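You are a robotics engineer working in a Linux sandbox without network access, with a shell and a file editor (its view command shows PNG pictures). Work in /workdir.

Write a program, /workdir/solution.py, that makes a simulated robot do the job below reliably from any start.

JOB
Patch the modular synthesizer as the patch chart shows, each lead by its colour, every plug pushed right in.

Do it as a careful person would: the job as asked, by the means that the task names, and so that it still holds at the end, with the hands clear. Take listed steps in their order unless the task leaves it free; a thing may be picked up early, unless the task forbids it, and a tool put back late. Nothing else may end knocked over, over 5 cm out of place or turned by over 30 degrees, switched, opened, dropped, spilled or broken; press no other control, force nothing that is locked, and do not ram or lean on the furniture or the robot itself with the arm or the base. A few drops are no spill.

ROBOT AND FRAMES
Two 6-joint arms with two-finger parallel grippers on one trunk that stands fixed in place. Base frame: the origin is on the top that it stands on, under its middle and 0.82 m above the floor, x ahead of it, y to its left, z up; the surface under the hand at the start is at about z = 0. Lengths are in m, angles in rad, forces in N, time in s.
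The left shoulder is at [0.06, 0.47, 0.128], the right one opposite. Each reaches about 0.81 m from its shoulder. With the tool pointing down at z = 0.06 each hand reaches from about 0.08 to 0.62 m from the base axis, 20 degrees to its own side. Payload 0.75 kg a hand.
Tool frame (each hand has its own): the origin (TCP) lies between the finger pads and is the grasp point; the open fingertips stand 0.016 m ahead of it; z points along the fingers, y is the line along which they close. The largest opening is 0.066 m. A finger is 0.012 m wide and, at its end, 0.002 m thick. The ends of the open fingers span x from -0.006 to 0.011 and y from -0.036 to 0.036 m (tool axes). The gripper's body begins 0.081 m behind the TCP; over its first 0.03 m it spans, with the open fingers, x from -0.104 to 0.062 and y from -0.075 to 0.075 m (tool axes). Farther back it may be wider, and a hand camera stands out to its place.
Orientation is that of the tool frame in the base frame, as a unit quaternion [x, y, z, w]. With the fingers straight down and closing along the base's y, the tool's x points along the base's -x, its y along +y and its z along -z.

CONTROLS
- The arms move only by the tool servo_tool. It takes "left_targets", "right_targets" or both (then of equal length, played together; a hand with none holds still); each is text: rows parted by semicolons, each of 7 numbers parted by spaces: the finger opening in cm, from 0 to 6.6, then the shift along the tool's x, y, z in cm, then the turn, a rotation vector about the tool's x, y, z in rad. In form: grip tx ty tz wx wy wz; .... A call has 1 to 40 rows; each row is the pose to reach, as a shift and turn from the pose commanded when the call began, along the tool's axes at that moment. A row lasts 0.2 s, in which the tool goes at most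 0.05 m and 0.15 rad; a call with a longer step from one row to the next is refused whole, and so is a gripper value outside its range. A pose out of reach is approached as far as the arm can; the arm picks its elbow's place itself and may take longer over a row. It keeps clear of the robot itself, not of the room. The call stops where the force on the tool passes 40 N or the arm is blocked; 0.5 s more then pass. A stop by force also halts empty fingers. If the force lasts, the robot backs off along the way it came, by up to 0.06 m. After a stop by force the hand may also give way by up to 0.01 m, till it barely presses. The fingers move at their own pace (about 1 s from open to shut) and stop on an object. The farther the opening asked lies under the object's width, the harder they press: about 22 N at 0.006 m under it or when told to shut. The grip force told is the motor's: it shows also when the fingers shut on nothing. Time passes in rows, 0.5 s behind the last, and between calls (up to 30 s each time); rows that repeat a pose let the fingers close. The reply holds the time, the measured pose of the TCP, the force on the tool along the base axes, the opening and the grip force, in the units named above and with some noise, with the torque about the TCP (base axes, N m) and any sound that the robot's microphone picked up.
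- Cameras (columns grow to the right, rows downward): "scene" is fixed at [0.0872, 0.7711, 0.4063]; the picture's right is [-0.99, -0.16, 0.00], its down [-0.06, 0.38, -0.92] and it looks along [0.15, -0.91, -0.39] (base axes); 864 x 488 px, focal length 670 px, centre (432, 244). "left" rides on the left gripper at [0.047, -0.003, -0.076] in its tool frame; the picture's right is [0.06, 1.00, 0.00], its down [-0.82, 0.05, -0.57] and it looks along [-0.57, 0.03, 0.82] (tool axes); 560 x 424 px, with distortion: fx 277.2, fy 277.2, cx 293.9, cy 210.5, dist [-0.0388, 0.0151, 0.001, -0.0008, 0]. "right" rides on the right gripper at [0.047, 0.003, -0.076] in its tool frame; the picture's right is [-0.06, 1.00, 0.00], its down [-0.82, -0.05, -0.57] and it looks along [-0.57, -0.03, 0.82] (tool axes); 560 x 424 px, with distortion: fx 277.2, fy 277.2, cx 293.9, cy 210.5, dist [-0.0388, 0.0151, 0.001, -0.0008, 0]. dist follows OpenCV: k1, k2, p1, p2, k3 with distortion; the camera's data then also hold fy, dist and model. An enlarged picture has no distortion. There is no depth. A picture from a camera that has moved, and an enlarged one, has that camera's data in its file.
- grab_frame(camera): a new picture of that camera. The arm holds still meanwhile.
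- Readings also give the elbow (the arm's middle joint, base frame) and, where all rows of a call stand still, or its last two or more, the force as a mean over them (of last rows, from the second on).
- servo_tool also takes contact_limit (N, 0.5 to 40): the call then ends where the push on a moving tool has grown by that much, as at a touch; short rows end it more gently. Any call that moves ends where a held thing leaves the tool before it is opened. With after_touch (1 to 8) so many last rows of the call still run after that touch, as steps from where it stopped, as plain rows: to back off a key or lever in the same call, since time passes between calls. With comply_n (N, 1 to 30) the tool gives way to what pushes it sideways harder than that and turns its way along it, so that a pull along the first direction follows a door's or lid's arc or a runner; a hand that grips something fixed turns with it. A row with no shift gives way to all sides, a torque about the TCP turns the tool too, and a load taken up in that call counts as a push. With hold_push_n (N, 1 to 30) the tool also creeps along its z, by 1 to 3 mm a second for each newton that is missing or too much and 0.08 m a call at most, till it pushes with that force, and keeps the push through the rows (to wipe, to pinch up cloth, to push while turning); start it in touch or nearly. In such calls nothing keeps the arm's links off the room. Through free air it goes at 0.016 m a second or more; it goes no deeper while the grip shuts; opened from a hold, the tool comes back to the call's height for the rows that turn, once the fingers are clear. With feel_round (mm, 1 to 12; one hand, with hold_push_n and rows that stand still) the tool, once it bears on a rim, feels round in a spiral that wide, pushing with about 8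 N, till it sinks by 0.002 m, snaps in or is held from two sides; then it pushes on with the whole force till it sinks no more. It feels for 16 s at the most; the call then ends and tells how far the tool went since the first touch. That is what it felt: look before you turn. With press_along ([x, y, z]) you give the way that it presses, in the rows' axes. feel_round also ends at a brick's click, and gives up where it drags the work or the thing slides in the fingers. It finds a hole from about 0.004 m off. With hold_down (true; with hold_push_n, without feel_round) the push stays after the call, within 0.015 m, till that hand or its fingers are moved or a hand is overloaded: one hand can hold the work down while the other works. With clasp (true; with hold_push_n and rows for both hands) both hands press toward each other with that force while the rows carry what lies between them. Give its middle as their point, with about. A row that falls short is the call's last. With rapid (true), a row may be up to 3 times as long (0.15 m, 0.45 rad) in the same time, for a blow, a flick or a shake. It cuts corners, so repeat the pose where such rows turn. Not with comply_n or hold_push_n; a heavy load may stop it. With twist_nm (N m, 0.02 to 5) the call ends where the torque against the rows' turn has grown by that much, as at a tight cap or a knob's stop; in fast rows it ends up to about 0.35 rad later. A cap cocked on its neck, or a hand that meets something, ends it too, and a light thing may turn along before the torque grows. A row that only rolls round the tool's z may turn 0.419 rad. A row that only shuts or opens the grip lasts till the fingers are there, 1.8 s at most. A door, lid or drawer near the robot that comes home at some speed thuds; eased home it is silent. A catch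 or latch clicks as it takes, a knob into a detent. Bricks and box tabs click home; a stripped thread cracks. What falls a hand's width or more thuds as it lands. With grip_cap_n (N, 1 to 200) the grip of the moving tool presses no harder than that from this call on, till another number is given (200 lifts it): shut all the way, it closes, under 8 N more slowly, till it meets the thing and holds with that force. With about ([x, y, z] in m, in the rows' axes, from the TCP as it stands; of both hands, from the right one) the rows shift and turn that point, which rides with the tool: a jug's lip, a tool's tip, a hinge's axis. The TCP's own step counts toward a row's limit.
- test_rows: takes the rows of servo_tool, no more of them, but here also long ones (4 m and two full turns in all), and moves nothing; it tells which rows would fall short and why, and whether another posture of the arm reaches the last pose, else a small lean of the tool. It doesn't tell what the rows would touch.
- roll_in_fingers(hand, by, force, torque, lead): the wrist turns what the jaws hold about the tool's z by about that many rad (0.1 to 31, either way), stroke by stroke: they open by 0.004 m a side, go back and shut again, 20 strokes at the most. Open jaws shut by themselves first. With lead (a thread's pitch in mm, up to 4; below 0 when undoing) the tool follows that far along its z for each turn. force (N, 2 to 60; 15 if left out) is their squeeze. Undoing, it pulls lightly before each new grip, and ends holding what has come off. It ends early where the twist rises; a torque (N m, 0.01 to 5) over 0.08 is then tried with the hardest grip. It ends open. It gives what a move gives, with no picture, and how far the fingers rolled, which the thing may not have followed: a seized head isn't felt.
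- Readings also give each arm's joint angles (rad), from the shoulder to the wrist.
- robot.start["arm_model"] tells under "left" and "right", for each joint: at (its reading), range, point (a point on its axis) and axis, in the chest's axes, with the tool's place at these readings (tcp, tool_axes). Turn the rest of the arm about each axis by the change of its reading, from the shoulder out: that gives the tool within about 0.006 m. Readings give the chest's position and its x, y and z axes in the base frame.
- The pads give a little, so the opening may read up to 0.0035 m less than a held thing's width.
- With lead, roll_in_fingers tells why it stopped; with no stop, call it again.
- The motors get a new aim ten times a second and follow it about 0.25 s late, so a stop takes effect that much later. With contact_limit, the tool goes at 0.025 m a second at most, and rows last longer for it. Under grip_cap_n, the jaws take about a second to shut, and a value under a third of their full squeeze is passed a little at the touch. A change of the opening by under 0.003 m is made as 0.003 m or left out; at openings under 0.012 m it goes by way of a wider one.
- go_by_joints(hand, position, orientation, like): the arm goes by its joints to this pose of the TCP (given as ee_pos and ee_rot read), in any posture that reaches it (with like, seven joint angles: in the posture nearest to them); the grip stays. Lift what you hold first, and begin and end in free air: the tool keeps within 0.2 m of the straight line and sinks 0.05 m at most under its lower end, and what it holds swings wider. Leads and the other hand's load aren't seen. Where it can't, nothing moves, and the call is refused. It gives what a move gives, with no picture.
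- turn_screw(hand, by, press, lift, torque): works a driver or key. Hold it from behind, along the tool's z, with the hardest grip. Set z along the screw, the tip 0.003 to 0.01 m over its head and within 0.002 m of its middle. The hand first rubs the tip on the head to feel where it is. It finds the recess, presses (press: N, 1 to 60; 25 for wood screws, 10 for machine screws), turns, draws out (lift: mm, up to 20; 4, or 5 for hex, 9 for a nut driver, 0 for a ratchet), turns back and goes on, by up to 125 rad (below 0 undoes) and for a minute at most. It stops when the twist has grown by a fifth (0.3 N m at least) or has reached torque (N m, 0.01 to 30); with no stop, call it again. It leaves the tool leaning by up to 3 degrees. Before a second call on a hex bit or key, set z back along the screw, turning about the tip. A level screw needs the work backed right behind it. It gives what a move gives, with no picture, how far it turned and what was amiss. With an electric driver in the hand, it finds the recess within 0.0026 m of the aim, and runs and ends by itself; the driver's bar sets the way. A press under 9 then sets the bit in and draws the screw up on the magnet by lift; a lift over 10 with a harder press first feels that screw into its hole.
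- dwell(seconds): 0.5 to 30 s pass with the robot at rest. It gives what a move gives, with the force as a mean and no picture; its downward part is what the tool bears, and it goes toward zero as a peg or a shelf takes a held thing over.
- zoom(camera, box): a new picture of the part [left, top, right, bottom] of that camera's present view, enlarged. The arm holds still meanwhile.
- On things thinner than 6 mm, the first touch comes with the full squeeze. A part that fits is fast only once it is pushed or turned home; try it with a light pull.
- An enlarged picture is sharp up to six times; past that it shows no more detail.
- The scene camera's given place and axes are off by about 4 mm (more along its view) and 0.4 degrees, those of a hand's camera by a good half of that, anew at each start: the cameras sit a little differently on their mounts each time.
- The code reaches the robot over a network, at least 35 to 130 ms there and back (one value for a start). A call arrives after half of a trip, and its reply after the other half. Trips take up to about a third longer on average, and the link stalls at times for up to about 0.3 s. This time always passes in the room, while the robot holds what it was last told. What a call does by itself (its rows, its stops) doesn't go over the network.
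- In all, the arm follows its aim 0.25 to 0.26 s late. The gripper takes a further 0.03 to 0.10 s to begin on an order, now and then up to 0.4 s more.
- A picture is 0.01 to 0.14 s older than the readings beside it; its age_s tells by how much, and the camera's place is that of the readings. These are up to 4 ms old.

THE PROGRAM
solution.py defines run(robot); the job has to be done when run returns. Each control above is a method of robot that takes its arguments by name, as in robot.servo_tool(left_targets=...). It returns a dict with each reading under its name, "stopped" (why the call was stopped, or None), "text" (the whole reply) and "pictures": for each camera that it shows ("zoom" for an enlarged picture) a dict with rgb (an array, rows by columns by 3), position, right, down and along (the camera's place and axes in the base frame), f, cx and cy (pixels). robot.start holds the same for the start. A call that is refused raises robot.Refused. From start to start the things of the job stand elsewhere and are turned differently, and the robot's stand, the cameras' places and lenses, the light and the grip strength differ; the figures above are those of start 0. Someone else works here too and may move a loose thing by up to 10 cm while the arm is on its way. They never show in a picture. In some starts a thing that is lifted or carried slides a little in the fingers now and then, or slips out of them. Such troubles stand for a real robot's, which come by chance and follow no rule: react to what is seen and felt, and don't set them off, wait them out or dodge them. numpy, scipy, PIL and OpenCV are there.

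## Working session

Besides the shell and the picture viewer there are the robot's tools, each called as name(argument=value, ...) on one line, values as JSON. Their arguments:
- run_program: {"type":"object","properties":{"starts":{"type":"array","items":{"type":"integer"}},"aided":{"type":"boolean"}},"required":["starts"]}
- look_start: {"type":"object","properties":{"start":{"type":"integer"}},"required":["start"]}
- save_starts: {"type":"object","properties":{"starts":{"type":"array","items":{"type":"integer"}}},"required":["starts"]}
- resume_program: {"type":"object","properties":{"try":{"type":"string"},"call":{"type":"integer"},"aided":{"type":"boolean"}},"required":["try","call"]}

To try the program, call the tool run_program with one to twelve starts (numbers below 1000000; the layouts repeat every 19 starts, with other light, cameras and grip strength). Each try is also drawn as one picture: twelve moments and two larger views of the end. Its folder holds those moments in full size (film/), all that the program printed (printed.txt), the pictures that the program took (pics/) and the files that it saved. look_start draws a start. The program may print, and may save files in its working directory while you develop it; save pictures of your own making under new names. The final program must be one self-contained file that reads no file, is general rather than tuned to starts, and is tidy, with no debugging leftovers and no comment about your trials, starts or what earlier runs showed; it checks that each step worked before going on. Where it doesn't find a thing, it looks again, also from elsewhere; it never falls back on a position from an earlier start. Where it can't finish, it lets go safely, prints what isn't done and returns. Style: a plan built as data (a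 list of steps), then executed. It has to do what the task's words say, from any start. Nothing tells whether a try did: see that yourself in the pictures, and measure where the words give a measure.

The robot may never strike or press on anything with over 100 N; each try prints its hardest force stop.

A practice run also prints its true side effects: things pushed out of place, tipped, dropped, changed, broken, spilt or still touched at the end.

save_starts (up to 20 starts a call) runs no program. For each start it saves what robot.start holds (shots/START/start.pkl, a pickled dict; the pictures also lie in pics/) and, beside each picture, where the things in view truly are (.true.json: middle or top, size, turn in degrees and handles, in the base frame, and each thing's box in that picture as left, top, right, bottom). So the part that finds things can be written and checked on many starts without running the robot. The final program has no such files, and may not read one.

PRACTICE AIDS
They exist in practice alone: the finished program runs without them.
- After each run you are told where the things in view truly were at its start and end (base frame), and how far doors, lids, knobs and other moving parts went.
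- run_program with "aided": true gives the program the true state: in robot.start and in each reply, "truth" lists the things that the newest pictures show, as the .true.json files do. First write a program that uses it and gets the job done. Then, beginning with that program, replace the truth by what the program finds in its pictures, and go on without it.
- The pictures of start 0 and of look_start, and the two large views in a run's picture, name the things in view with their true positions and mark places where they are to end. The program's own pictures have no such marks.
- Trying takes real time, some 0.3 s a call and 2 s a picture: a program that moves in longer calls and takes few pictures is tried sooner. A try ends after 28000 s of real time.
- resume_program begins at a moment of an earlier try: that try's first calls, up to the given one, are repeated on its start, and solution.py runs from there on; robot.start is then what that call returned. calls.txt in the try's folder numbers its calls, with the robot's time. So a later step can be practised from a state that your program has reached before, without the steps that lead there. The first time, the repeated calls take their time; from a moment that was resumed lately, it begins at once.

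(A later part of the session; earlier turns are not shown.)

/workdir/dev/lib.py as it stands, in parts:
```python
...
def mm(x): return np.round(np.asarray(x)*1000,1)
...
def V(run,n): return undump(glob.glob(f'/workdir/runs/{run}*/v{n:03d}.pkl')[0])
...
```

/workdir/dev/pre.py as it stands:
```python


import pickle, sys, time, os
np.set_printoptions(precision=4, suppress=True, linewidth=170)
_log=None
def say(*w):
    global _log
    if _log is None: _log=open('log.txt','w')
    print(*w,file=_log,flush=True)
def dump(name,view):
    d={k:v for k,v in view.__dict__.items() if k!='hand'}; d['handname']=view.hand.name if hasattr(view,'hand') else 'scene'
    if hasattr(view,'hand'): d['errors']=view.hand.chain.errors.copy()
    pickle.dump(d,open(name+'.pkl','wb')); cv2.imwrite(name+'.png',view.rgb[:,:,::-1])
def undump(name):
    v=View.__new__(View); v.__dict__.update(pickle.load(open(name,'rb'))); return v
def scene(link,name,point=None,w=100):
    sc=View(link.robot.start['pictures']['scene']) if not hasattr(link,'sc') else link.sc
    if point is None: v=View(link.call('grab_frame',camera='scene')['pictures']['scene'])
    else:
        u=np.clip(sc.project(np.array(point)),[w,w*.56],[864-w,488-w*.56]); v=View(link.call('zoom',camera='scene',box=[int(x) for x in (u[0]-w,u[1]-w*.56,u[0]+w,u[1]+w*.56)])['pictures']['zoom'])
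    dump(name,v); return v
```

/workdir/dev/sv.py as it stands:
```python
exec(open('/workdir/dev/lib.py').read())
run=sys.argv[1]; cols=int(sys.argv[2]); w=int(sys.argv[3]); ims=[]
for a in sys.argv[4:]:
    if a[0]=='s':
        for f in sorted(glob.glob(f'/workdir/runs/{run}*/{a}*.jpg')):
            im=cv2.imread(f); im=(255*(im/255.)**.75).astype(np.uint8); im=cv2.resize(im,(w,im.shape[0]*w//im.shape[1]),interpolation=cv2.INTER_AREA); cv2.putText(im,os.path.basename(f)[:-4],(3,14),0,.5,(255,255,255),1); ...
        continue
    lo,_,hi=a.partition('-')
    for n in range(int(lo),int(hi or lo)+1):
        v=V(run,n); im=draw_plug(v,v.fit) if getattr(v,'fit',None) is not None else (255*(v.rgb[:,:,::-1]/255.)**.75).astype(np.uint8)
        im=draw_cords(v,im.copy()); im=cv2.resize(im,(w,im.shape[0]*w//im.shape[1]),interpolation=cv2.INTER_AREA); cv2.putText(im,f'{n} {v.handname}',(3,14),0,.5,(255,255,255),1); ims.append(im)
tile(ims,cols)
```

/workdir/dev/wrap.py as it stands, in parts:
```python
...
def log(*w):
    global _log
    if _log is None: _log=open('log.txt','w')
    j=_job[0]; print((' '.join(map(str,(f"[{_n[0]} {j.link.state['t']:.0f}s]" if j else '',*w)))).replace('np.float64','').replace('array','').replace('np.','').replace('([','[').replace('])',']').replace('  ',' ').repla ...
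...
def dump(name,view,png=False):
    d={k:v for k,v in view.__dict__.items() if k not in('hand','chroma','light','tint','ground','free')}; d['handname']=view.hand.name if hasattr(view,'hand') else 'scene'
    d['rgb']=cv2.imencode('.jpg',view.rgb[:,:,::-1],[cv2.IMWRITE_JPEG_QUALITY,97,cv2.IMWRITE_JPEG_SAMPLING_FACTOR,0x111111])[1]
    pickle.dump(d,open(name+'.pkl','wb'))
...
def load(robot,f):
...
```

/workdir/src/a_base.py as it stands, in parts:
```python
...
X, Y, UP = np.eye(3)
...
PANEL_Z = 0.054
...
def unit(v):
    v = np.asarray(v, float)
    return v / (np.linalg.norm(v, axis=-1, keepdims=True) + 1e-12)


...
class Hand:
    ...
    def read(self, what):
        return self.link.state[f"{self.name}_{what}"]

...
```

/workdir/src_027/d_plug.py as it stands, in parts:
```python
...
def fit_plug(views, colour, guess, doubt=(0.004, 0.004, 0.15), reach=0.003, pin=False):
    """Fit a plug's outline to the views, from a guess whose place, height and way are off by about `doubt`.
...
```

```bash
cd /workdir; grep -nE "SAY|plug_in|push|seat|examine|press_again|dress|inspect|close_on" runs/029_start13/log.txt | cut -c1-150 | awk -F'[[ ]' '$2>=1556' | head -70
```

```text
560:[1562 2690s]  seat red [276,277] -0.2
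561:[1562 2690s]  seat red [276,277] -0.3
562:[1562 2690s]  seat yellow [276,277] -0.2
563:[1562 2690s]  seat blue [276,277] 3.1
564:[1566 2698s]  seat blue [276,277,278] 2.9
565:[1571 2712s]  seat blue [276,277,278,279] 3.0
566:[1571 2712s] examine blue (1,2)
567:[1577 2721s]  seat blue [280,281] 4.6
568:[1583 2732s]  seat yellow [282,283] None
569:[1583 2732s]  seat blue [282,283] 0.6
570:[1583 2732s]  seat green [282,283] -0.2
571:[1583 2732s]  seat purple [282,283] 0.7
572:[1583 2732s]  seat orange [282,283] 0.2
573:[1587 2742s]  seat yellow [282,283,284] -0.5
574:[1587 2742s]  seat purple [282,283,284] -0.3
575:[1594 2756s]  seat green [285,286] -0.4
576:[1594 2756s]  seat purple [285,286] -0.3
577:[1594 2756s]  seat orange [285,286] -0.3
579:[1594 2756s] plug_in blue (1,2)
580:[1594 2756s] press_again blue (1,2)
581:[1594 2756s] examine blue (1,2)
582:[1603 2778s]  seat blue [287,288] 3.8
584:[1614 2798s]  close_on ('right','[ 8.8 0. 23.3][25. 0.]','w',0.0086,'at',[284.4,-1.6,81.9],'z',[-0.35,0.25,-0.9 ],'err',[ 0.3,0.2,-0.1])
585:[1621 2807s]  push ((2.1),[3.6,5.7,16.8]
586:[1624 2808s]  seat blue [291,292] 2.6
589:[1629 2815s]  push ((1.2),[4.7,5.4,21.0]
590:[1632 2816s]  seat blue [293,294] 2.6
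593:[1637 2823s]  push ((1.9),[-0.8,0.7,20.8]
594:[1640 2823s]  seat blue [295,296] 2.5
597:[1645 2830s]  push ((1.3),[-2.9,-2.7,18.0]
598:[1648 2831s]  seat blue [297,298] 2.7
601:[1653 2835s]  seat blue [299,300] 2.9
603:[1653 2835s] SAY blue lead,jack (1,2): the blue plug is not seen to be home in jack (1,2); trying again
617:[1674 2886s] press_again blue (1,2)
618:[1674 2886s] examine blue (1,2)
619:[1681 2900s]  seat blue [306,307] 0.1
634:[1698 2935s] inspect
635:[1706 2952s]  seat red [313,314] -0.2
636:[1706 2952s]  seat red [313,314] -0.3
637:[1706 2952s]  seat yellow [313,314] -0.2
638:[1706 2952s]  seat blue [313,314] 3.0
639:[1710 2961s]  seat blue [313,314,315] 3.0
640:[1714 2969s]  seat blue [313,314,315,316] 2.9
641:[1714 2969s] examine blue (1,2)
642:[1720 2980s]  seat blue [317,318] 3.8
643:[1729 3002s]  seat yellow [319,320] -0.4
644:[1729 3002s]  seat blue [319,320] 0.4
645:[1729 3002s]  seat green [319,320] -0.4
646:[1729 3002s]  seat purple [319,320] -0.4
647:[1729 3002s]  seat orange [319,320] -0.1
648:[1735 3014s]  seat green [321,322] -0.0
649:[1735 3014s]  seat purple [321,322] -0.0
650:[1735 3014s]  seat orange [321,322] -0.1
652:[1735 3014s] plug_in blue (1,2)
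653:[1735 3014s] press_again blue (1,2)
654:[1735 3014s] examine blue (1,2)
655:[1743 3034s]  seat blue [323,324] 0.9
657:[1761 3068s]  close_on ('right','[ 8.8 0. 23.3][25. 0.]','w',0.0086,'at',[284.8,-1.4,82.2],'z',[-0.35,0.24,-0.9 ],'err',[0.7,0.2,0.3])
658:[1768 3076s]  push ((1.2),[-0.6,-0.7,17.2]
659:[1771 3077s]  seat blue [327,328] 2.2
661:[1776 3084s]  push ((-2.1),[4.7,6.3,20.2]
662:[1779 3085s]  seat blue [329,330] -0.6
663:[1784 3089s]  seat blue [331,332] -0.2
677:[1802 3134s] inspect
678:[1808 3146s]  seat red [338,339] -0.3
679:[1808 3146s]  seat red [338,339] 0.1
680:[1808 3146s]  seat yellow [338,339] -0.2
681:[1808 3146s]  seat blue [338,339] 0.2
682:[1815 3160s]  seat yellow [340,341] -0.2
683:[1815 3160s]  seat blue [340,341] 0.4
```

```bash
cd /workdir; python3 dev/sv.py 029_start13 4 440 276-283 287-288 291-292
```

```text
(no output)
```

View /workdir/tmp/m.png

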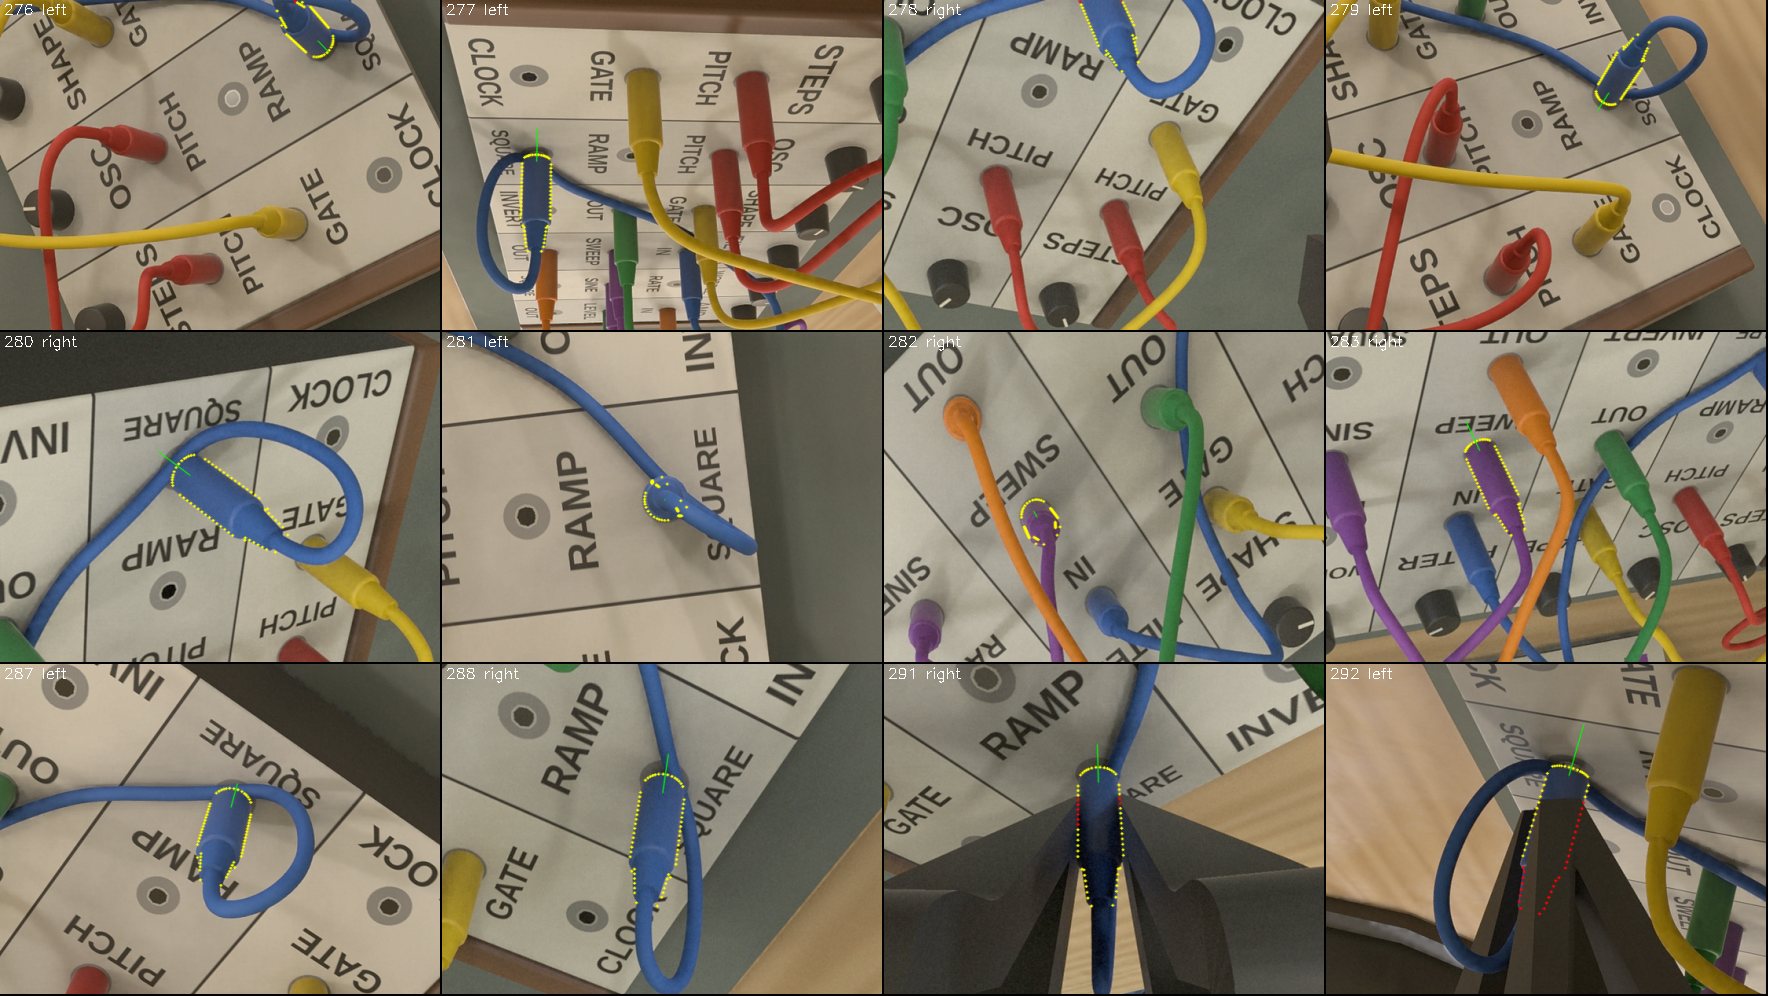

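```bash
cd /workdir; grep -nE "SAY|plug_in|push|seat|enter|sight_pin| pin " runs/029_start13/log.txt | cut -c1-150 | awk -F'[[ ]' '$2>=530 && $2<720' | head -30;  python3 dev/sv.py 029_start13 4 440 103-112 306-307 323-324 340-341
```

```text
164:[537 906s]  pin [97,98] False dtip [ 0.2 0.6 -0. ] [0.6 0.8] [0.5 1. ] shift [[0.1,0.2],[0.1,0.2]]
166:[541 916s]  pin [97,98,99] True dtip [-0.  0.6 -0. ] [0.6 0.8 0.1] [0.5 1. 0.1] shift [[0.1,0.2],[0.1,0.2]]
167:[541 916s]  sight_pin ('right','[11.6 -0.4 24.3][26. 0.]')
169:[548 926s]  push ((12.2),[1.1,2.9,13.6]
170:[548 926s]  enter (False,(12.2),[1.1,2.9,13.6],'x',[-0.38,-0.82,-0.44])
171:[550 926s]  pin [100,101] True dtip [-0.6 -1.2 -0.3] [0.7 0.8] [0.8 0.9] shift [[ 0.2,-0.1],[ 0.2,-0.1]]
174:[557 936s]  pin [102,103,104] True dtip [-0.  0.8 -0.3] [0.6 0.1 0.8] [0.6 0.2 1. ] shift [[ 0.2,-0.3],[ 0.2,-0.3]]
175:[557 936s]  sight_pin ('right','[12.8 -0.5 23.9][28. 0.]')
177:[561 943s]  push ((8.3),[2.1,4.6,7.3]
178:[561 943s]  enter (True,(8.3),[2.1,4.6,7.3],'x',[-0.37,-0.8,-0.47])
179:[567 951s]  push ((-0.1),[3.2,2.2,19.8]
180:[570 952s]  seat blue [105,106] 1.0
182:[575 959s]  push ((0.6),[5.5,8.3,16.9]
183:[578 960s]  seat blue [107,108] 0.9
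185:[583 966s]  push ((0.5),[4.8,8.4,20.5]
186:[586 967s]  seat blue [109,110] 0.5
187:[591 971s]  seat blue [111,112] 0.6
195:[603 995s] plug_in blue (3,0)
204:[641 1068s] SAY blue lead,jack (3,0): the right hand has no plug in its fingers; trying again
210:[655 1088s] SAY blue lead,jack (3,0): the right hand was stopped: out of reach; trying again
218:[690 1144s]  pin [125,126] True dtip [-0.  0.4 -0.1] [0.9 0.8] [1. 1.] shift [[0.1,0.2],[0.1,0.2]]
219:[690 1144s]  sight_pin ('right','[13.1 -0.4 22.5][37. 0.]')
221:[695 1151s]  push ((5.8),[1.5,1.2,6.7]
222:[695 1151s]  enter (True,(5.8),[1.5,1.2,6.7],'x',[ 0.21,-0.77,-0.61])
223:[698 1155s]  push ((-0.4),[2.9,-1.0,13.6]
224:[701 1156s]  seat blue [127,128] -0.4
225:[706 1160s]  seat blue [129,130] -0.5
```

View /workdir/tmp/m.png

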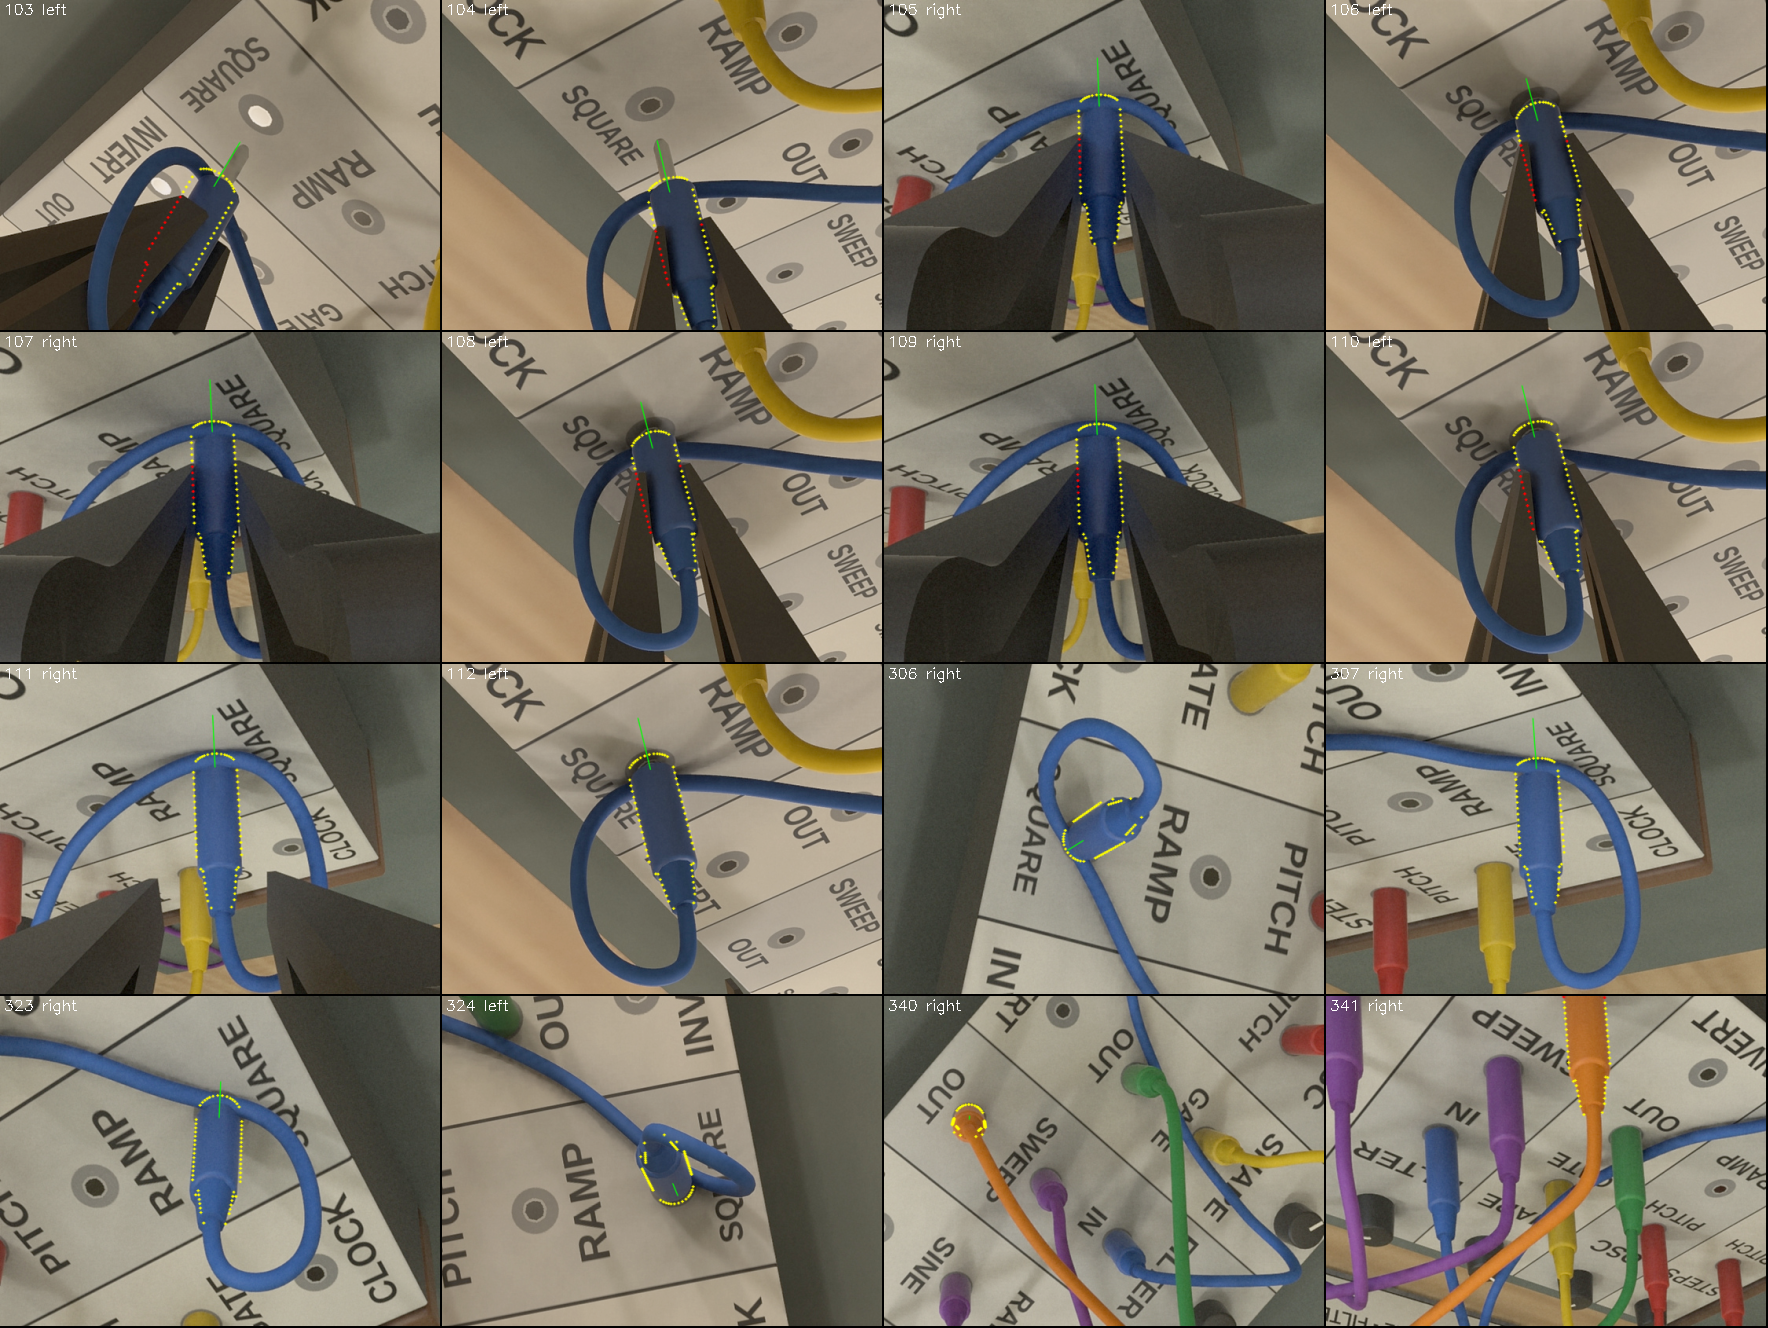

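```bash
cd /workdir; cat > tmp/t7.py <<'EOF'
exec(open('/workdir/dev/lib.py').read())
import re
np.set_printoptions(precision=2,suppress=True,linewidth=220)
sets=[]
for f in sorted(glob.glob('/workdir/runs/02[579]*/log.txt')):
    run=f.split('/')[3]; last={}
    for l in open(f):
        m=re.search(r'seat (\w+) \[([\d,]+)\] (\S+)',l)
        if m:
            ns=eval('['+m.group(2)+']'); last[ns[0]]=(run,ns,m.group(1),m.group(3))
    sets+=list(last.values())
data=[]
for run,ns,c,h in sets:
    vs=[V(run,n) for n in ns]
    if not all(np.allclose(v.guess[0],vs[0].guess[0]) and v.colour==vs[0].colour for v in vs): continue
    data.append((run,ns,c,h,vs[0].guess[0],vs[0].colour))
pickle.dump(data,open('tmp/seats.pkl','wb')); print(len(data))
for run,ns,c,h,place,col in data:
    if run=='029_start13' and c=='blue':
        vs=[V(run,n) for n in ns]
        fits = [fit_plug(vs, col, (place + z * UP, -UP), (0.0007, 0.003, 0.03), 0.0015) for z in np.arange(0, 0.014, 0.0025)]
        plug, (whole, rims, _) = max(fits, key=lambda fit: np.sum(fit[1][0] + fit[1][1]))
        s=[]
        for v in vs:
            fits = [fit_plug([v], col, (place + z * UP, -UP), (0.0002, 0.003, 0.02), 0.0015) for z in np.arange(0, 0.008, 0.0025)]
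            p,(w,r,_)=max(fits, key=lambda fit: np.sum(fit[1][0] + fit[1][1])); s.append(np.r_[np.degrees(np.arccos(unit(v.place-place)[2])).round(),mm(p[0]-place)[2],w,r])
        print(ns,h,mm(plug[0]-place),whole,rims,'|',*s)
EOF
python3 tmp/t7.py
```

```text
313
[105, 106] 1.0 [-0.6 -1.9  0. ] [0.69 0.67] [0.44 1.  ] | [49.   -1.5   0.6   0.44] [53.    1.5   0.71  0.94]
[107, 108] 0.9 [-0.7 -1.9 -0. ] [0.57 0.72] [0.44 1.  ] | [58.   -1.1   0.56  0.44] [53.    1.8   0.73  1.  ]
[109, 110] 0.5 [-0.7 -2.   0.5] [0.53 0.75] [0.5 1. ] | [61.   -0.7   0.58  0.5 ] [53.    2.5   0.73  1.  ]
[111, 112] 0.6 [-0.8 -1.6  0.6] [0.65 0.9 ] [0.44 1.  ] | [56.   -0.6   0.65  0.5 ] [53.   2.5  0.9  1. ]
[127, 128] -0.4 [-0.  -0.  -0.5] [0.94 0.86] [1. 1.] | [57.   -0.5   0.94  1.  ] [52.   -0.2   0.88  1.  ]
[129, 130] -0.5 [-0.1  0.1 -0.5] [0.92 1.  ] [0.94 1.  ] | [53.   -0.5   0.92  0.94] [52.  -0.3  1.   1. ]
[276, 277, 278, 279] 3.0 [-0.   0.2  2.9] [0.69 0.87 0.89 0.82] [0.65 0.78 0.4  1.  ] | [21.    3.    0.74  0.71] [61.    3.1   0.83  0.72] [31.   3.1  0.9  0.4] [35.    3.    0.83  1.  ]
[280, 281] 4.6 [ 0.1 -0.   3.6] [0.75 0.48] [0.28 0.78] | [43.    0.9   0.7   0.33] [1.   3.5  0.73 0.83]
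[287, 288] 3.8 [-0.2 -0.2  3.4] [0.68 0.8 ] [0.22 0.67] | [26.    2.    0.68  0.39] [38.    2.8   0.72  0.61]
[291, 292] 2.6 [ 0.4 -0.2  0.2] [0.57 0.56] [0.61 0.73] | [47.   -0.3   0.56  0.61] [67.    0.6   0.56  0.73]
[293, 294] 2.6 [-0.   0.1 -0.1] [0.52 0.5 ] [0.61 0.8 ] | [47.   -0.    0.53  0.61] [67.    0.3   0.56  0.8 ]
[295, 296] 2.5 [-0.   0.1 -0.1] [0.5  0.55] [0.56 0.71] | [47.    0.3   0.49  0.61] [67.    0.2   0.57  0.71]
[297, 298] 2.7 [-0.5 -0.8 -0.2] [0.53 0.6 ] [0.56 0.79] | [48.   -0.2   0.43  0.61] [67.   -0.    0.57  0.79]
[299, 300] 2.9 [-0.  0.  0.] [0.75 0.88] [0.67 0.78] | [43.   -0.1   0.73  0.61] [67.    0.1   0.88  0.78]
[306, 307] 0.1 [-0.9 -1.2  3.6] [0.65 0.82] [0.44 0.39] | [20.    0.4   0.63  0.44] [61.    3.3   0.82  0.39]
[313, 314, 315, 316] 2.9 [-0.   0.1  2.9] [0.75 0.83 0.7  0.88] [0.72 0.72 0.33 0.4 ] | [26.    3.4   0.78  0.78] [67.    3.2   0.85  0.72] [34.    3.4   0.7   0.33] [26.    1.9   0.88  0.4 ]
[317, 318] 3.8 [-0.1 -0.4  4.1] [0.8 0.7] [0.33 0.61] | [36.    3.5   0.72  0.28] [21.    3.5   0.7   0.61]
[323, 324] 0.9 [-0.4 -0.8  0.7] [0.73 0.48] [0.44 0.67] | [32.    0.3   0.68  0.33] [14.    2.6   0.57  0.72]
[327, 328] 2.2 [ 0.4 -0.1 -0. ] [0.65 0.7 ] [0.78 1.  ] | [47.   -0.4   0.63  0.78] [56.   0.8  0.7  1. ]
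[329, 330] -0.6 [ 0.1 -0.2 -0.6] [0.67 0.8 ] [1. 1.] | [47.   -0.7   0.66  1.  ] [55.   0.1  0.8  1. ]
[331, 332] -0.2 [-0.1 -0.1 -0.2] [0.95 0.88] [0.89 1.  ] | [44.   -0.4   0.95  1.  ] [55.   -0.2   0.88  1.  ]
[338, 339] 0.2 [-0.2  0.1  0. ] [0.82 0.9 ] [0.94 1.  ] | [26.   -0.    0.8   0.94] [26.  -0.4  0.9  1. ]
```

```bash
cd /workdir; nproc; cat > tmp/t8.py <<'EOF'
import os; os.environ['OMP_NUM_THREADS']='1'; os.environ['OPENBLAS_NUM_THREADS']='1'
exec(open('/workdir/dev/lib.py').read())
import multiprocessing as mp
data=pickle.load(open('tmp/seats.pkl','rb'))
def f(d):
    run,ns,c,h,place,col=d; vs=[V(run,n) for n in ns]; place=place.copy(); place[2]=PANEL_Z
    fits = [fit_plug(vs, col, (place + z * UP, -UP), (0.0007, 0.003, 0.03), 0.0015) for z in np.arange(0, 0.014, 0.0025)]
    plug, (whole, rims, _) = max(fits, key=lambda fit: np.sum(fit[1][0] + fit[1][1]))
    s=[]
    for v in vs:
        fits = [fit_plug([v], col, (place + z * UP, -UP), (0.0002, 0.003, 0.02), 0.0015) for z in np.arange(0, 0.008, 0.0025)]
        p,(w,r,_)=max(fits, key=lambda fit: np.sum(fit[1][0] + fit[1][1])); s.append(np.r_[np.degrees(np.arccos(unit(v.place-place)[2])).round(),mm(p[0]-place)[2],w,r])
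    return run,ns,c,h,mm(plug[0]-place),whole,rims,np.array(s)
with mp.Pool(os.cpu_count()) as p: res=p.map(f,data)
pickle.dump(res,open('tmp/seatres.pkl','wb'))
EOF
time python3 tmp/t8.py; cat > tmp/t9.py <<'EOF'
import pickle,numpy as np
np.set_printoptions(precision=2,suppress=True,linewidth=220)
res=pickle.load(open('/workdir/tmp/seatres.pkl','rb'))
home=[r for r in res if r[4][2]<0.7 and not(r[0]=='029_start13' and r[2]=='blue')]
print(len(home),'lateral',np.percentile([np.hypot(*r[4][:2]) for r in home],[50,75,90,95,99,100]))
S=np.vstack([r[7] for r in home]); 
for lo,hi in ((0,20),(20,30),(30,40),(40,50),(50,90)):
    k=(S[:,0]>=lo)&(S[:,0]<hi)&(S[:,3]>.65)&(S[:,2]>.5); print(lo,hi,k.sum(),np.percentile(S[k,1],[0,5,50,90,95,99,100]))
print('best rim share',np.percentile([r[6].max() for r in home],[0,1,5,10,25,50]))
print('2nd rim share',np.percentile([np.sort(r[6])[-2] for r in home],[0,1,5,10,25,50]))
for r in res:
    s=r[7]; k=(s[:,3]>.65)&(s[:,2]>.5)&(s[:,0]>30)
    if r[4][2]>=0.6 or np.hypot(*r[4][:2])>1.0 or (k.any() and s[k,1].max()>1.0): print(r[0],r[1],r[2],r[4],r[6],'|',*s[:,[0,1,3]])
EOF
python3 tmp/t9.py
```

```text
2
267 lateral [0.2  0.3  0.41 0.5  0.74 1.25]
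0 20 18 [-1.3  -0.62  0.05  2.47  4.11  5.54  5.9 ]
20 30 12 [-0.4  -0.34 -0.1   0.29  0.34  0.39  0.4 ]
30 40 22 [-0.6  -0.4  -0.1   0.28  0.49  0.5   0.5 ]
40 50 284 [-1.5  -0.89 -0.3   0.1   0.2   0.42  0.6 ]
50 90 170 [-1.   -0.7  -0.2   0.1   0.2   0.43  0.7 ]
best rim share [0.56 0.72 0.94 0.94 1.   1.  ]
2nd rim share [0.   0.04 0.4  0.56 0.89 0.94]
025_start24 [233, 234] blue [-0.1  0.1  0.6] [1. 1.] | [29.  -0.1  1. ] [24.  -0.4  1. ]
025_start26 [293, 294, 295] orange [-0.3 -1.2  0.7] [0.67 1.   0.94] | [ 5.   14.5   0.89] [47.   0.4  1. ] [48.   0.4  1. ]
025_start26 [296, 297] orange [-0.7 -0.1  1.3] [1.   0.89] | [40.   0.3  1. ] [4.   7.1  0.83]
027_start25 [68, 69] yellow [-0.1 -0.2  1. ] [1. 1.] | [44.    1.    0.94] [59.   0.9  1. ]
027_start25 [70, 71] yellow [ 0.  -0.1  1. ] [1. 1.] | [38.   1.1  1. ] [59.   0.9  1. ]
027_start25 [276, 277, 278, 279] orange [-0.2 -0.1  1.3] [0.94 0.94 0.67 0.89] | [35.    1.1   0.94] [47.    0.9   0.83] [11.    3.9   0.72] [45.   0.8  1. ]
027_start30 [309, 310] blue [-0.1  0.3  1. ] [1.  0.6] | [13.  -0.3  1. ] [42.  -0.1  0.5]
027_start31 [98, 99] blue [-0.1 -0.4  1. ] [1.   0.94] | [48.   0.4  1. ] [47.    1.9   0.88]
027_start31 [100, 101] blue [ 0.  -0.   1.3] [1. 1.] | [42.   1.1  1. ] [47.   1.5  1. ]
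027_start31 [106, 107] blue [-0.1 -0.1  1.3] [1. 1.] | [28.   1.6  1. ] [17.   0.6  1. ]
027_start31 [188, 189] purple [-0.5 -0.5  4.4] [0.78 1.  ] | [43.   3.5  1. ] [35.    5.2   0.88]
027_start31 [190, 191] purple [-0.3 -0.8  4.8] [0.83 0.94] | [43.   3.4  1. ] [35.    5.8   0.88]
027_start31 [192, 193] purple [-0.4 -0.8  4.5] [0.78 1.  ] | [43.   3.3  1. ] [35.    5.6   0.88]
027_start31 [194, 195] purple [0.1 0.2 5.5] [1. 1.] | [39.   5.9  1. ] [35.  5.  1.]
027_start31 [199, 200] purple [0.1 0.1 5.4] [1.   0.89] | [24.   6.1  1. ] [51.    5.7   0.89]
027_start31 [203, 204] purple [-0.3 -0.1  3.9] [0.78 0.88] | [44.   3.9  1. ] [35.    4.2   0.88]
027_start31 [205, 206] purple [-0.3 -0.3  1.6] [0.83 0.94] | [45.   1.3  1. ] [35.    2.5   0.82]
027_start31 [207, 208] purple [-0.4 -0.4  1.2] [0.78 0.88] | [46.   0.6  1. ] [35.    2.1   0.88]
027_start31 [209, 210] purple [0.1 0.  1.2] [1. 1.] | [40.   1.2  1. ] [35.   1.4  1. ]
027_start31 [290, 291, 292, 293] purple [-0.  -0.1  1.4] [1.   1.   1.   0.89] | [28.   1.3  1. ] [69.   1.4  1. ] [56.   1.3  1. ] [34.    1.2   0.89]
027_start31 [294, 295] purple [-0.1  0.   1.4] [1.   0.94] | [32.   1.4  1. ] [20.   1.3  1. ]
027_start31 [296, 297] purple [-0.1 -0.   1.7] [1. 1.] | [28.   1.6  1. ] [65.   1.5  1. ]
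027_start31 [309, 310] blue [-0.   0.1  0.7] [0.3 1. ] | [25.   0.5  0.3] [63.   0.3  1. ]
029_start13 [105, 106] blue [-0.6 -1.9  1. ] [0.44 1.  ] | [48.   -0.5   0.44] [53.    2.4   0.94]
029_start13 [107, 108] blue [-0.7 -1.9  0.9] [0.5 1. ] | [57.  -0.2  0.5] [53.   2.7  1. ]
029_start13 [109, 110] blue [-0.7 -2.   0.5] [0.5 1. ] | [61.  -0.7  0.5] [53.   2.5  1. ]
029_start13 [111, 112] blue [-0.8 -1.6  0.6] [0.44 1.  ] | [56.  -0.6  0.5] [53.   2.5  1. ]
029_start13 [276, 277, 278, 279] blue [-0.   0.2  2.9] [0.65 0.78 0.4  1.  ] | [21.    3.    0.71] [61.    3.1   0.72] [31.   3.1  0.4] [35.  3.  1.]
029_start13 [280, 281] blue [ 0.1 -0.   3.6] [0.28 0.78] | [43.    0.9   0.33] [1.   3.5  0.83]
029_start13 [287, 288] blue [-0.2 -0.2  3.4] [0.22 0.67] | [26.    2.    0.39] [38.    2.8   0.61]
029_start13 [291, 292] blue [0.1 0.  2.3] [0.61 0.73] | [46.    2.3   0.61] [66.    3.1   0.73]
029_start13 [293, 294] blue [-0.   0.1  2.5] [0.61 0.79] | [46.    2.5   0.61] [66.    3.    0.64]
029_start13 [295, 296] blue [-0.   0.1  2.3] [0.56 0.71] | [46.    2.1   0.56] [66.    2.7   0.71]
029_start13 [297, 298] blue [-0.5 -0.7  2.5] [0.56 0.79] | [47.    2.6   0.61] [66.   2.8  0.8]
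029_start13 [299, 300] blue [-0.1  0.   2.9] [0.67 0.78] | [42.    2.9   0.67] [66.    3.    0.78]
029_start13 [306, 307] blue [-0.9 -1.2  3.6] [0.44 0.39] | [20.    0.4   0.44] [61.    3.3   0.39]
029_start13 [313, 314, 315, 316] blue [-0.   0.1  2.9] [0.72 0.72 0.33 0.4 ] | [26.    3.4   0.78] [67.    3.2   0.72] [34.    3.4   0.33] [26.   1.9  0.4]
029_start13 [317, 318] blue [-0.1 -0.4  4.1] [0.33 0.61] | [36.    3.5   0.28] [21.    3.5   0.61]
029_start13 [319, 320] orange [-0.6 -1.1 -0.1] [0.78 1.  ] | [4.   5.9  0.89] [47.  -0.1  1. ]
029_start13 [323, 324] blue [-0.4 -0.8  0.7] [0.44 0.67] | [32.    0.3   0.33] [14.    2.6   0.72]
029_start13 [327, 328] blue [ 0.4 -0.   2.2] [0.78 1.  ] | [46.    1.9   0.78] [55.  3.  1.]
029_start8 [46, 47] red [-0.3 -0.4  3.4] [1.   0.94] | [46.   2.8  1. ] [49.    4.    0.94]
029_start8 [48, 49] red [-0.2 -0.4  3.3] [0.94 0.94] | [46.   2.7  1. ] [49.    3.9   0.94]
real	1m32.216s
user	2m59.769s
sys	0m2.282s
```

```bash
cd /workdir; awk -F'[[ ]' '$2>=828 && $2<=1000' runs/029_start13/log.txt | grep -vE "trace (red|yellow|blue)|place_panel" | cut -c1-210 | head -60; awk -F'[[ ]' '$2>=385 && $2<=470' runs/029_start9/log.txt | grep -vE "trace (red|blue)|place_panel" | cut -c1-210 | head -30
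```

```text
[828 1365s] survey
[841 1395s]  search purple [148,149,150] []
[841 1395s]  trace purple [148,149,150] 1 0.11 zmax 107.3 mid [ 373. -121.  92.]
[844 1404s]  search purple [148,149,150,151] [[550.0,77.0,38.0],[-0.2,-0.1,1.0],0.7),[426.0,1.0,17.0],[0.2,1.0,0.1],0.7)]
[844 1404s]  trace purple [148,149,150,151] 2 0.11 zmax 109.9 mid [ 419. -153.  61.]
[848 1415s]  search purple [148,149,150,151,152] [[427.0,2.0,17.0],[0.2,1.0,-0.1],0.77),[550.0,77.0,38.0],[-0.2,-0.1,1.0],0.71)]
[848 1415s]  trace purple [148,149,150,151,152] 2 0.1 zmax 108.5 mid [ 421. -152.  62.]
[848 1415s] STATE 7 call 848
[848 1415s] plug_in purple (4,1)
[848 1415s] pick_up purple (4,1)
[848 1415s]  grasp left ((97.0),'[-4.9 0. 15.7][105.  0.]',(0.009)) {'left': inf,'right': (0.4)}
[848 1415s]  grasp right ((7.2),'[-12.3  0.  20.5][-60.  0.]',(0.015)) {'left': inf,'right': (0.4)}
[855 1433s]  measure [154,153] ([426.4, 2.,12.9],[0.2,0.98,0.01],'d',[-0.7,0.5,-3.7],[0.98,1. ])
[855 1433s]  grasp right None {'left': inf,'right': (0.4)}
[855 1433s] pull_free purple
[866 1458s]  search purple [155,156,157] [[427.0,2.0,14.0],[0.2,1.0,0.1],0.91)]
[866 1458s]  measure [155,156,157] ([426.8, 1.4,14.4],[ 0.19,0.98,-0.07],'d',[ 0.4,-0.6,1.5],[0.52,0.82,0.32])
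[866 1458s]  trace purple [155,156,157] 1 0.75 zmax 28.7 mid [415. -85. 15.]
[866 1458s] SAY purple lead,jack (4,1): no hand can take the cord; trying again
[866 1458s] recover purple (4,1)
[866 1458s] survey
[877 1483s]  search purple [158,159,160] [[426.0,2.0,14.0],[0.2,1.0,0.1],0.78)]
[877 1483s]  trace purple [158,159,160] 2 0.45 zmax 108.6 mid [ 419. -150.  61.]
[877 1483s] pick_up purple (4,1)
[877 1483s]  grasp left ((64.8),'[10.7 0. 15.8][-120.  0.]',(0.009)) {'left': inf,'right': (0.3)}
[877 1483s]  grasp right None {'left': inf,'right': (0.3)}
[877 1483s] pull_free purple
[889 1513s]  search purple [161,162,163] [[427.0,1.0,17.0],[0.2,1.0,0.2],0.88)]
[889 1513s]  measure [161,162,163] None
[889 1513s]  trace purple [161,162,163] 1 0.45 zmax 25.9 mid [427. -5. 24.]
[889 1513s] SAY purple lead,jack (4,1): no hand can take the cord; trying again
[889 1513s] recover purple (4,1)
[889 1513s] survey
[902 1547s]  search purple [164,165,166] [[426.0,1.0,14.0],[0.2,1.0,-0.2],0.78)]
[902 1547s]  trace purple [164,165,166] 2 0.39 zmax 106.9 mid [ 419. -149.  58.]
[902 1547s] pick_up purple (4,1)
[902 1547s]  grasp left ((54.6),'[-4.1 0. 15.4][105.  0.]',(0.009)) {'left': inf,'right': (0.3)}
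[902 1547s]  grasp right ((8.8),'[18.9 0. 22.5][60. 0.]',(0.015)) {'left': inf,'right': (0.3)}
[910 1568s]  measure [168,167] ([426.1, 2.3,13.3],[0.2,0.98,0. ],'d',[ 0.1,1.1,-1.2],[0.9,1. ])
[910 1568s]  grasp right None {'left': inf,'right': (0.3)}
[910 1568s] pull_free purple
[923 1599s]  search purple [169,170,171] [[427.0,2.0,15.0],[0.2,1.0,0.2],0.9)]
[923 1599s]  measure [169,170,171] None
[923 1599s]  trace purple [169,170,171] 1 0.8 zmax 31.2 mid [415. -84. 20.]
[923 1599s] SAY purple lead,jack (4,1): no hand can take the cord; trying again
[923 1599s] recover purple (4,1)
[923 1599s] survey
[936 1631s]  search purple [172,173,174] [[426.0,2.0,14.0],[0.2,1.0,-0.0],0.76)]
[936 1631s]  trace purple [172,173,174] 2 0.41 zmax 109.1 mid [ 419. -151.  61.]
[936 1631s] pick_up purple (4,1)
[936 1631s]  grasp left ((122.1),'[ 9.7 0. 17.2][-120.  0.]',(0.009)) {'left': inf,'right': (0.4)}
[936 1631s]  grasp right ((9.4),'[-11.5  0.  24.1][-60.  0.]',(0.015)) {'left': inf,'right': (0.4)}
[943 1650s]  measure [176,175] ([426.4, 2.,12.7],[0.2,0.98,0.01],'d',[ 0.6,0.,-0.9],[0.97,0.95])
[943 1650s]  grasp right None {'left': inf,'right': (0.4)}
[943 1650s] pull_free purple
[956 1680s]  search purple [177,178,179] [[426.0,1.0,13.0],[0.2,1.0,-0.0],0.89)]
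[956 1680s]  measure [177,178,179] None
[956 1680s]  trace purple [177,178,179] 1 0.8 zmax 31.6 mid [415. -84. 18.]
[956 1680s] SAY purple lead,jack (4,1): no hand can take the cord; trying again
[956 1680s] recover purple (4,1)
[386 609s]  search yellow [75,76] [[175.0,-22.0,31.0],[-0.7,-0.4,-0.5],0.74)]
[386 609s]  grasp left ((4.9),'[-9.4 0. 24.2][-45.  0.]',(0.024)) {'left': (0.2),'right': (1.3)}
[386 609s]  grasp right ((6.3),'[14.6 0. 20. ][60. 0.]',(0.024)) {'left': (0.2),'right': (1.3)}
[395 636s]  measure [78,77] ([176.8,-20.2,28. ],[-0.71,-0.38,-0.6 ],'d',[ 1.4,2.2,-3.2],[0.87,0.93])
[395 636s]  grasp left ((6.7),'[-9.4 0. 26.2][-45.  0.]',(0.015)) {'left': (0.2),'right': (1.3)}
[395 636s]  no route left
[395 636s] SAY yellow lead,jack (0,1): the left hand finds no clear way; trying again
[395 636s] recover yellow (0,1)
[398 641s] survey
[409 666s]  search yellow [79,80,81] []
[409 666s]  trace yellow [79,80,81] 1 0.19 zmax 113.3 mid [309. 22. 113.]
[413 677s]  search yellow [79,80,81,82] []
[413 677s]  trace yellow [79,80,81,82] 1 0.25 zmax 111.2 mid [306. 81. 64.]
[417 686s]  search yellow [79,80,81,82,83] []
[417 686s]  trace yellow [79,80,81,82,83] 1 0.25 zmax 112.0 mid [308. 82. 62.]
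[417 686s] pick_up yellow (0,1)
[417 686s] locate yellow
[425 707s]  search yellow [84,85] [[289.0,-8.0,51.0],[-0.1,-0.0,-1.0],0.75),[199.0,-9.0,47.0],[0.7,0.3,0.6],0.7)]
[425 707s]  grasp left None {'left': (0.2),'right': (1.4)}
[425 707s]  grasp right None {'left': (0.2),'right': (1.4)}
[425 707s] pull_free yellow
[439 733s]  search yellow [86,87,88] [[175.0,-22.0,30.0],[-0.7,-0.4,-0.6],0.77),[200.0,-8.0,50.0],[0.6,0.3,0.7],0.72)]
[439 733s]  measure [86,87,88] None
[439 733s]  trace yellow [86,87,88] 1 0.56 zmax 64.5 mid [213.  1. 57.]
[439 733s] SAY yellow lead,jack (0,1): no hand can take the cord; trying again
[439 733s] recover yellow (0,1)
[439 733s] survey
[451 758s]  search yellow [89,90,91] []
[451 758s]  trace yellow [89,90,91] 1 0.27 zmax 304.6 mid [325.  2. 182.]
[455 768s]  search yellow [89,90,91,92] []
```

```bash
cd /workdir; awk -F'[[ ]' '$2>=956 && $2<=1030' runs/029_start13/log.txt | grep -vE "trace (red|yellow|blue)|place_panel" | cut -c1-210 | head -16; python3 dev/sv.py 029_start13 3 580 153-157 160
```

```text
[956 1680s]  search purple [177,178,179] [[426.0,1.0,13.0],[0.2,1.0,-0.0],0.89)]
[956 1680s]  measure [177,178,179] None
[956 1680s]  trace purple [177,178,179] 1 0.8 zmax 31.6 mid [415. -84. 18.]
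[956 1680s] SAY purple lead,jack (4,1): no hand can take the cord; trying again
[956 1680s] recover purple (4,1)
[956 1680s] survey
[968 1709s]  search purple [180,181,182] [[426.0,2.0,15.0],[0.2,1.0,0.1],0.8)]
[968 1709s]  trace purple [180,181,182] 2 0.47 zmax 107.6 mid [ 419. -152.  59.]
[968 1709s] pick_up purple (4,1)
[968 1709s]  grasp left ((58.7),'[ 9.3 0. 19.5][-135.  0.]',(0.009)) {'left': inf,'right': (0.3)}
[968 1709s]  grasp right None {'left': inf,'right': (0.3)}
[971 1718s]  route left pick_up 20 brush [(19,(1.3))] stretch 0
[975 1725s]  measure [184,183] ([426.4, 1.1,13. ],[ 0.2,0.98,-0. ],'d',[-0.,-0.6,-1.6],[0.9,0.8])
[975 1725s]  grasp left ((89.5),'[10.6 0. 17.9][-120.  0.]',(0.009)) {'left': inf,'right': (0.3)}
[975 1725s]  route left pick_up 22 brush [(0,(1.0)),(20,(1.4)),(21,(1.8))] stretch 0
[987 1744s]  close_on ('left','[10.6 0. 17.9][-120.  0.]','w',0.002,'at',[432.8,17.7,24. ],'z',[-0.32,-0.45,-0.84],'err',[ 0.2,-0.5,1.1])
```

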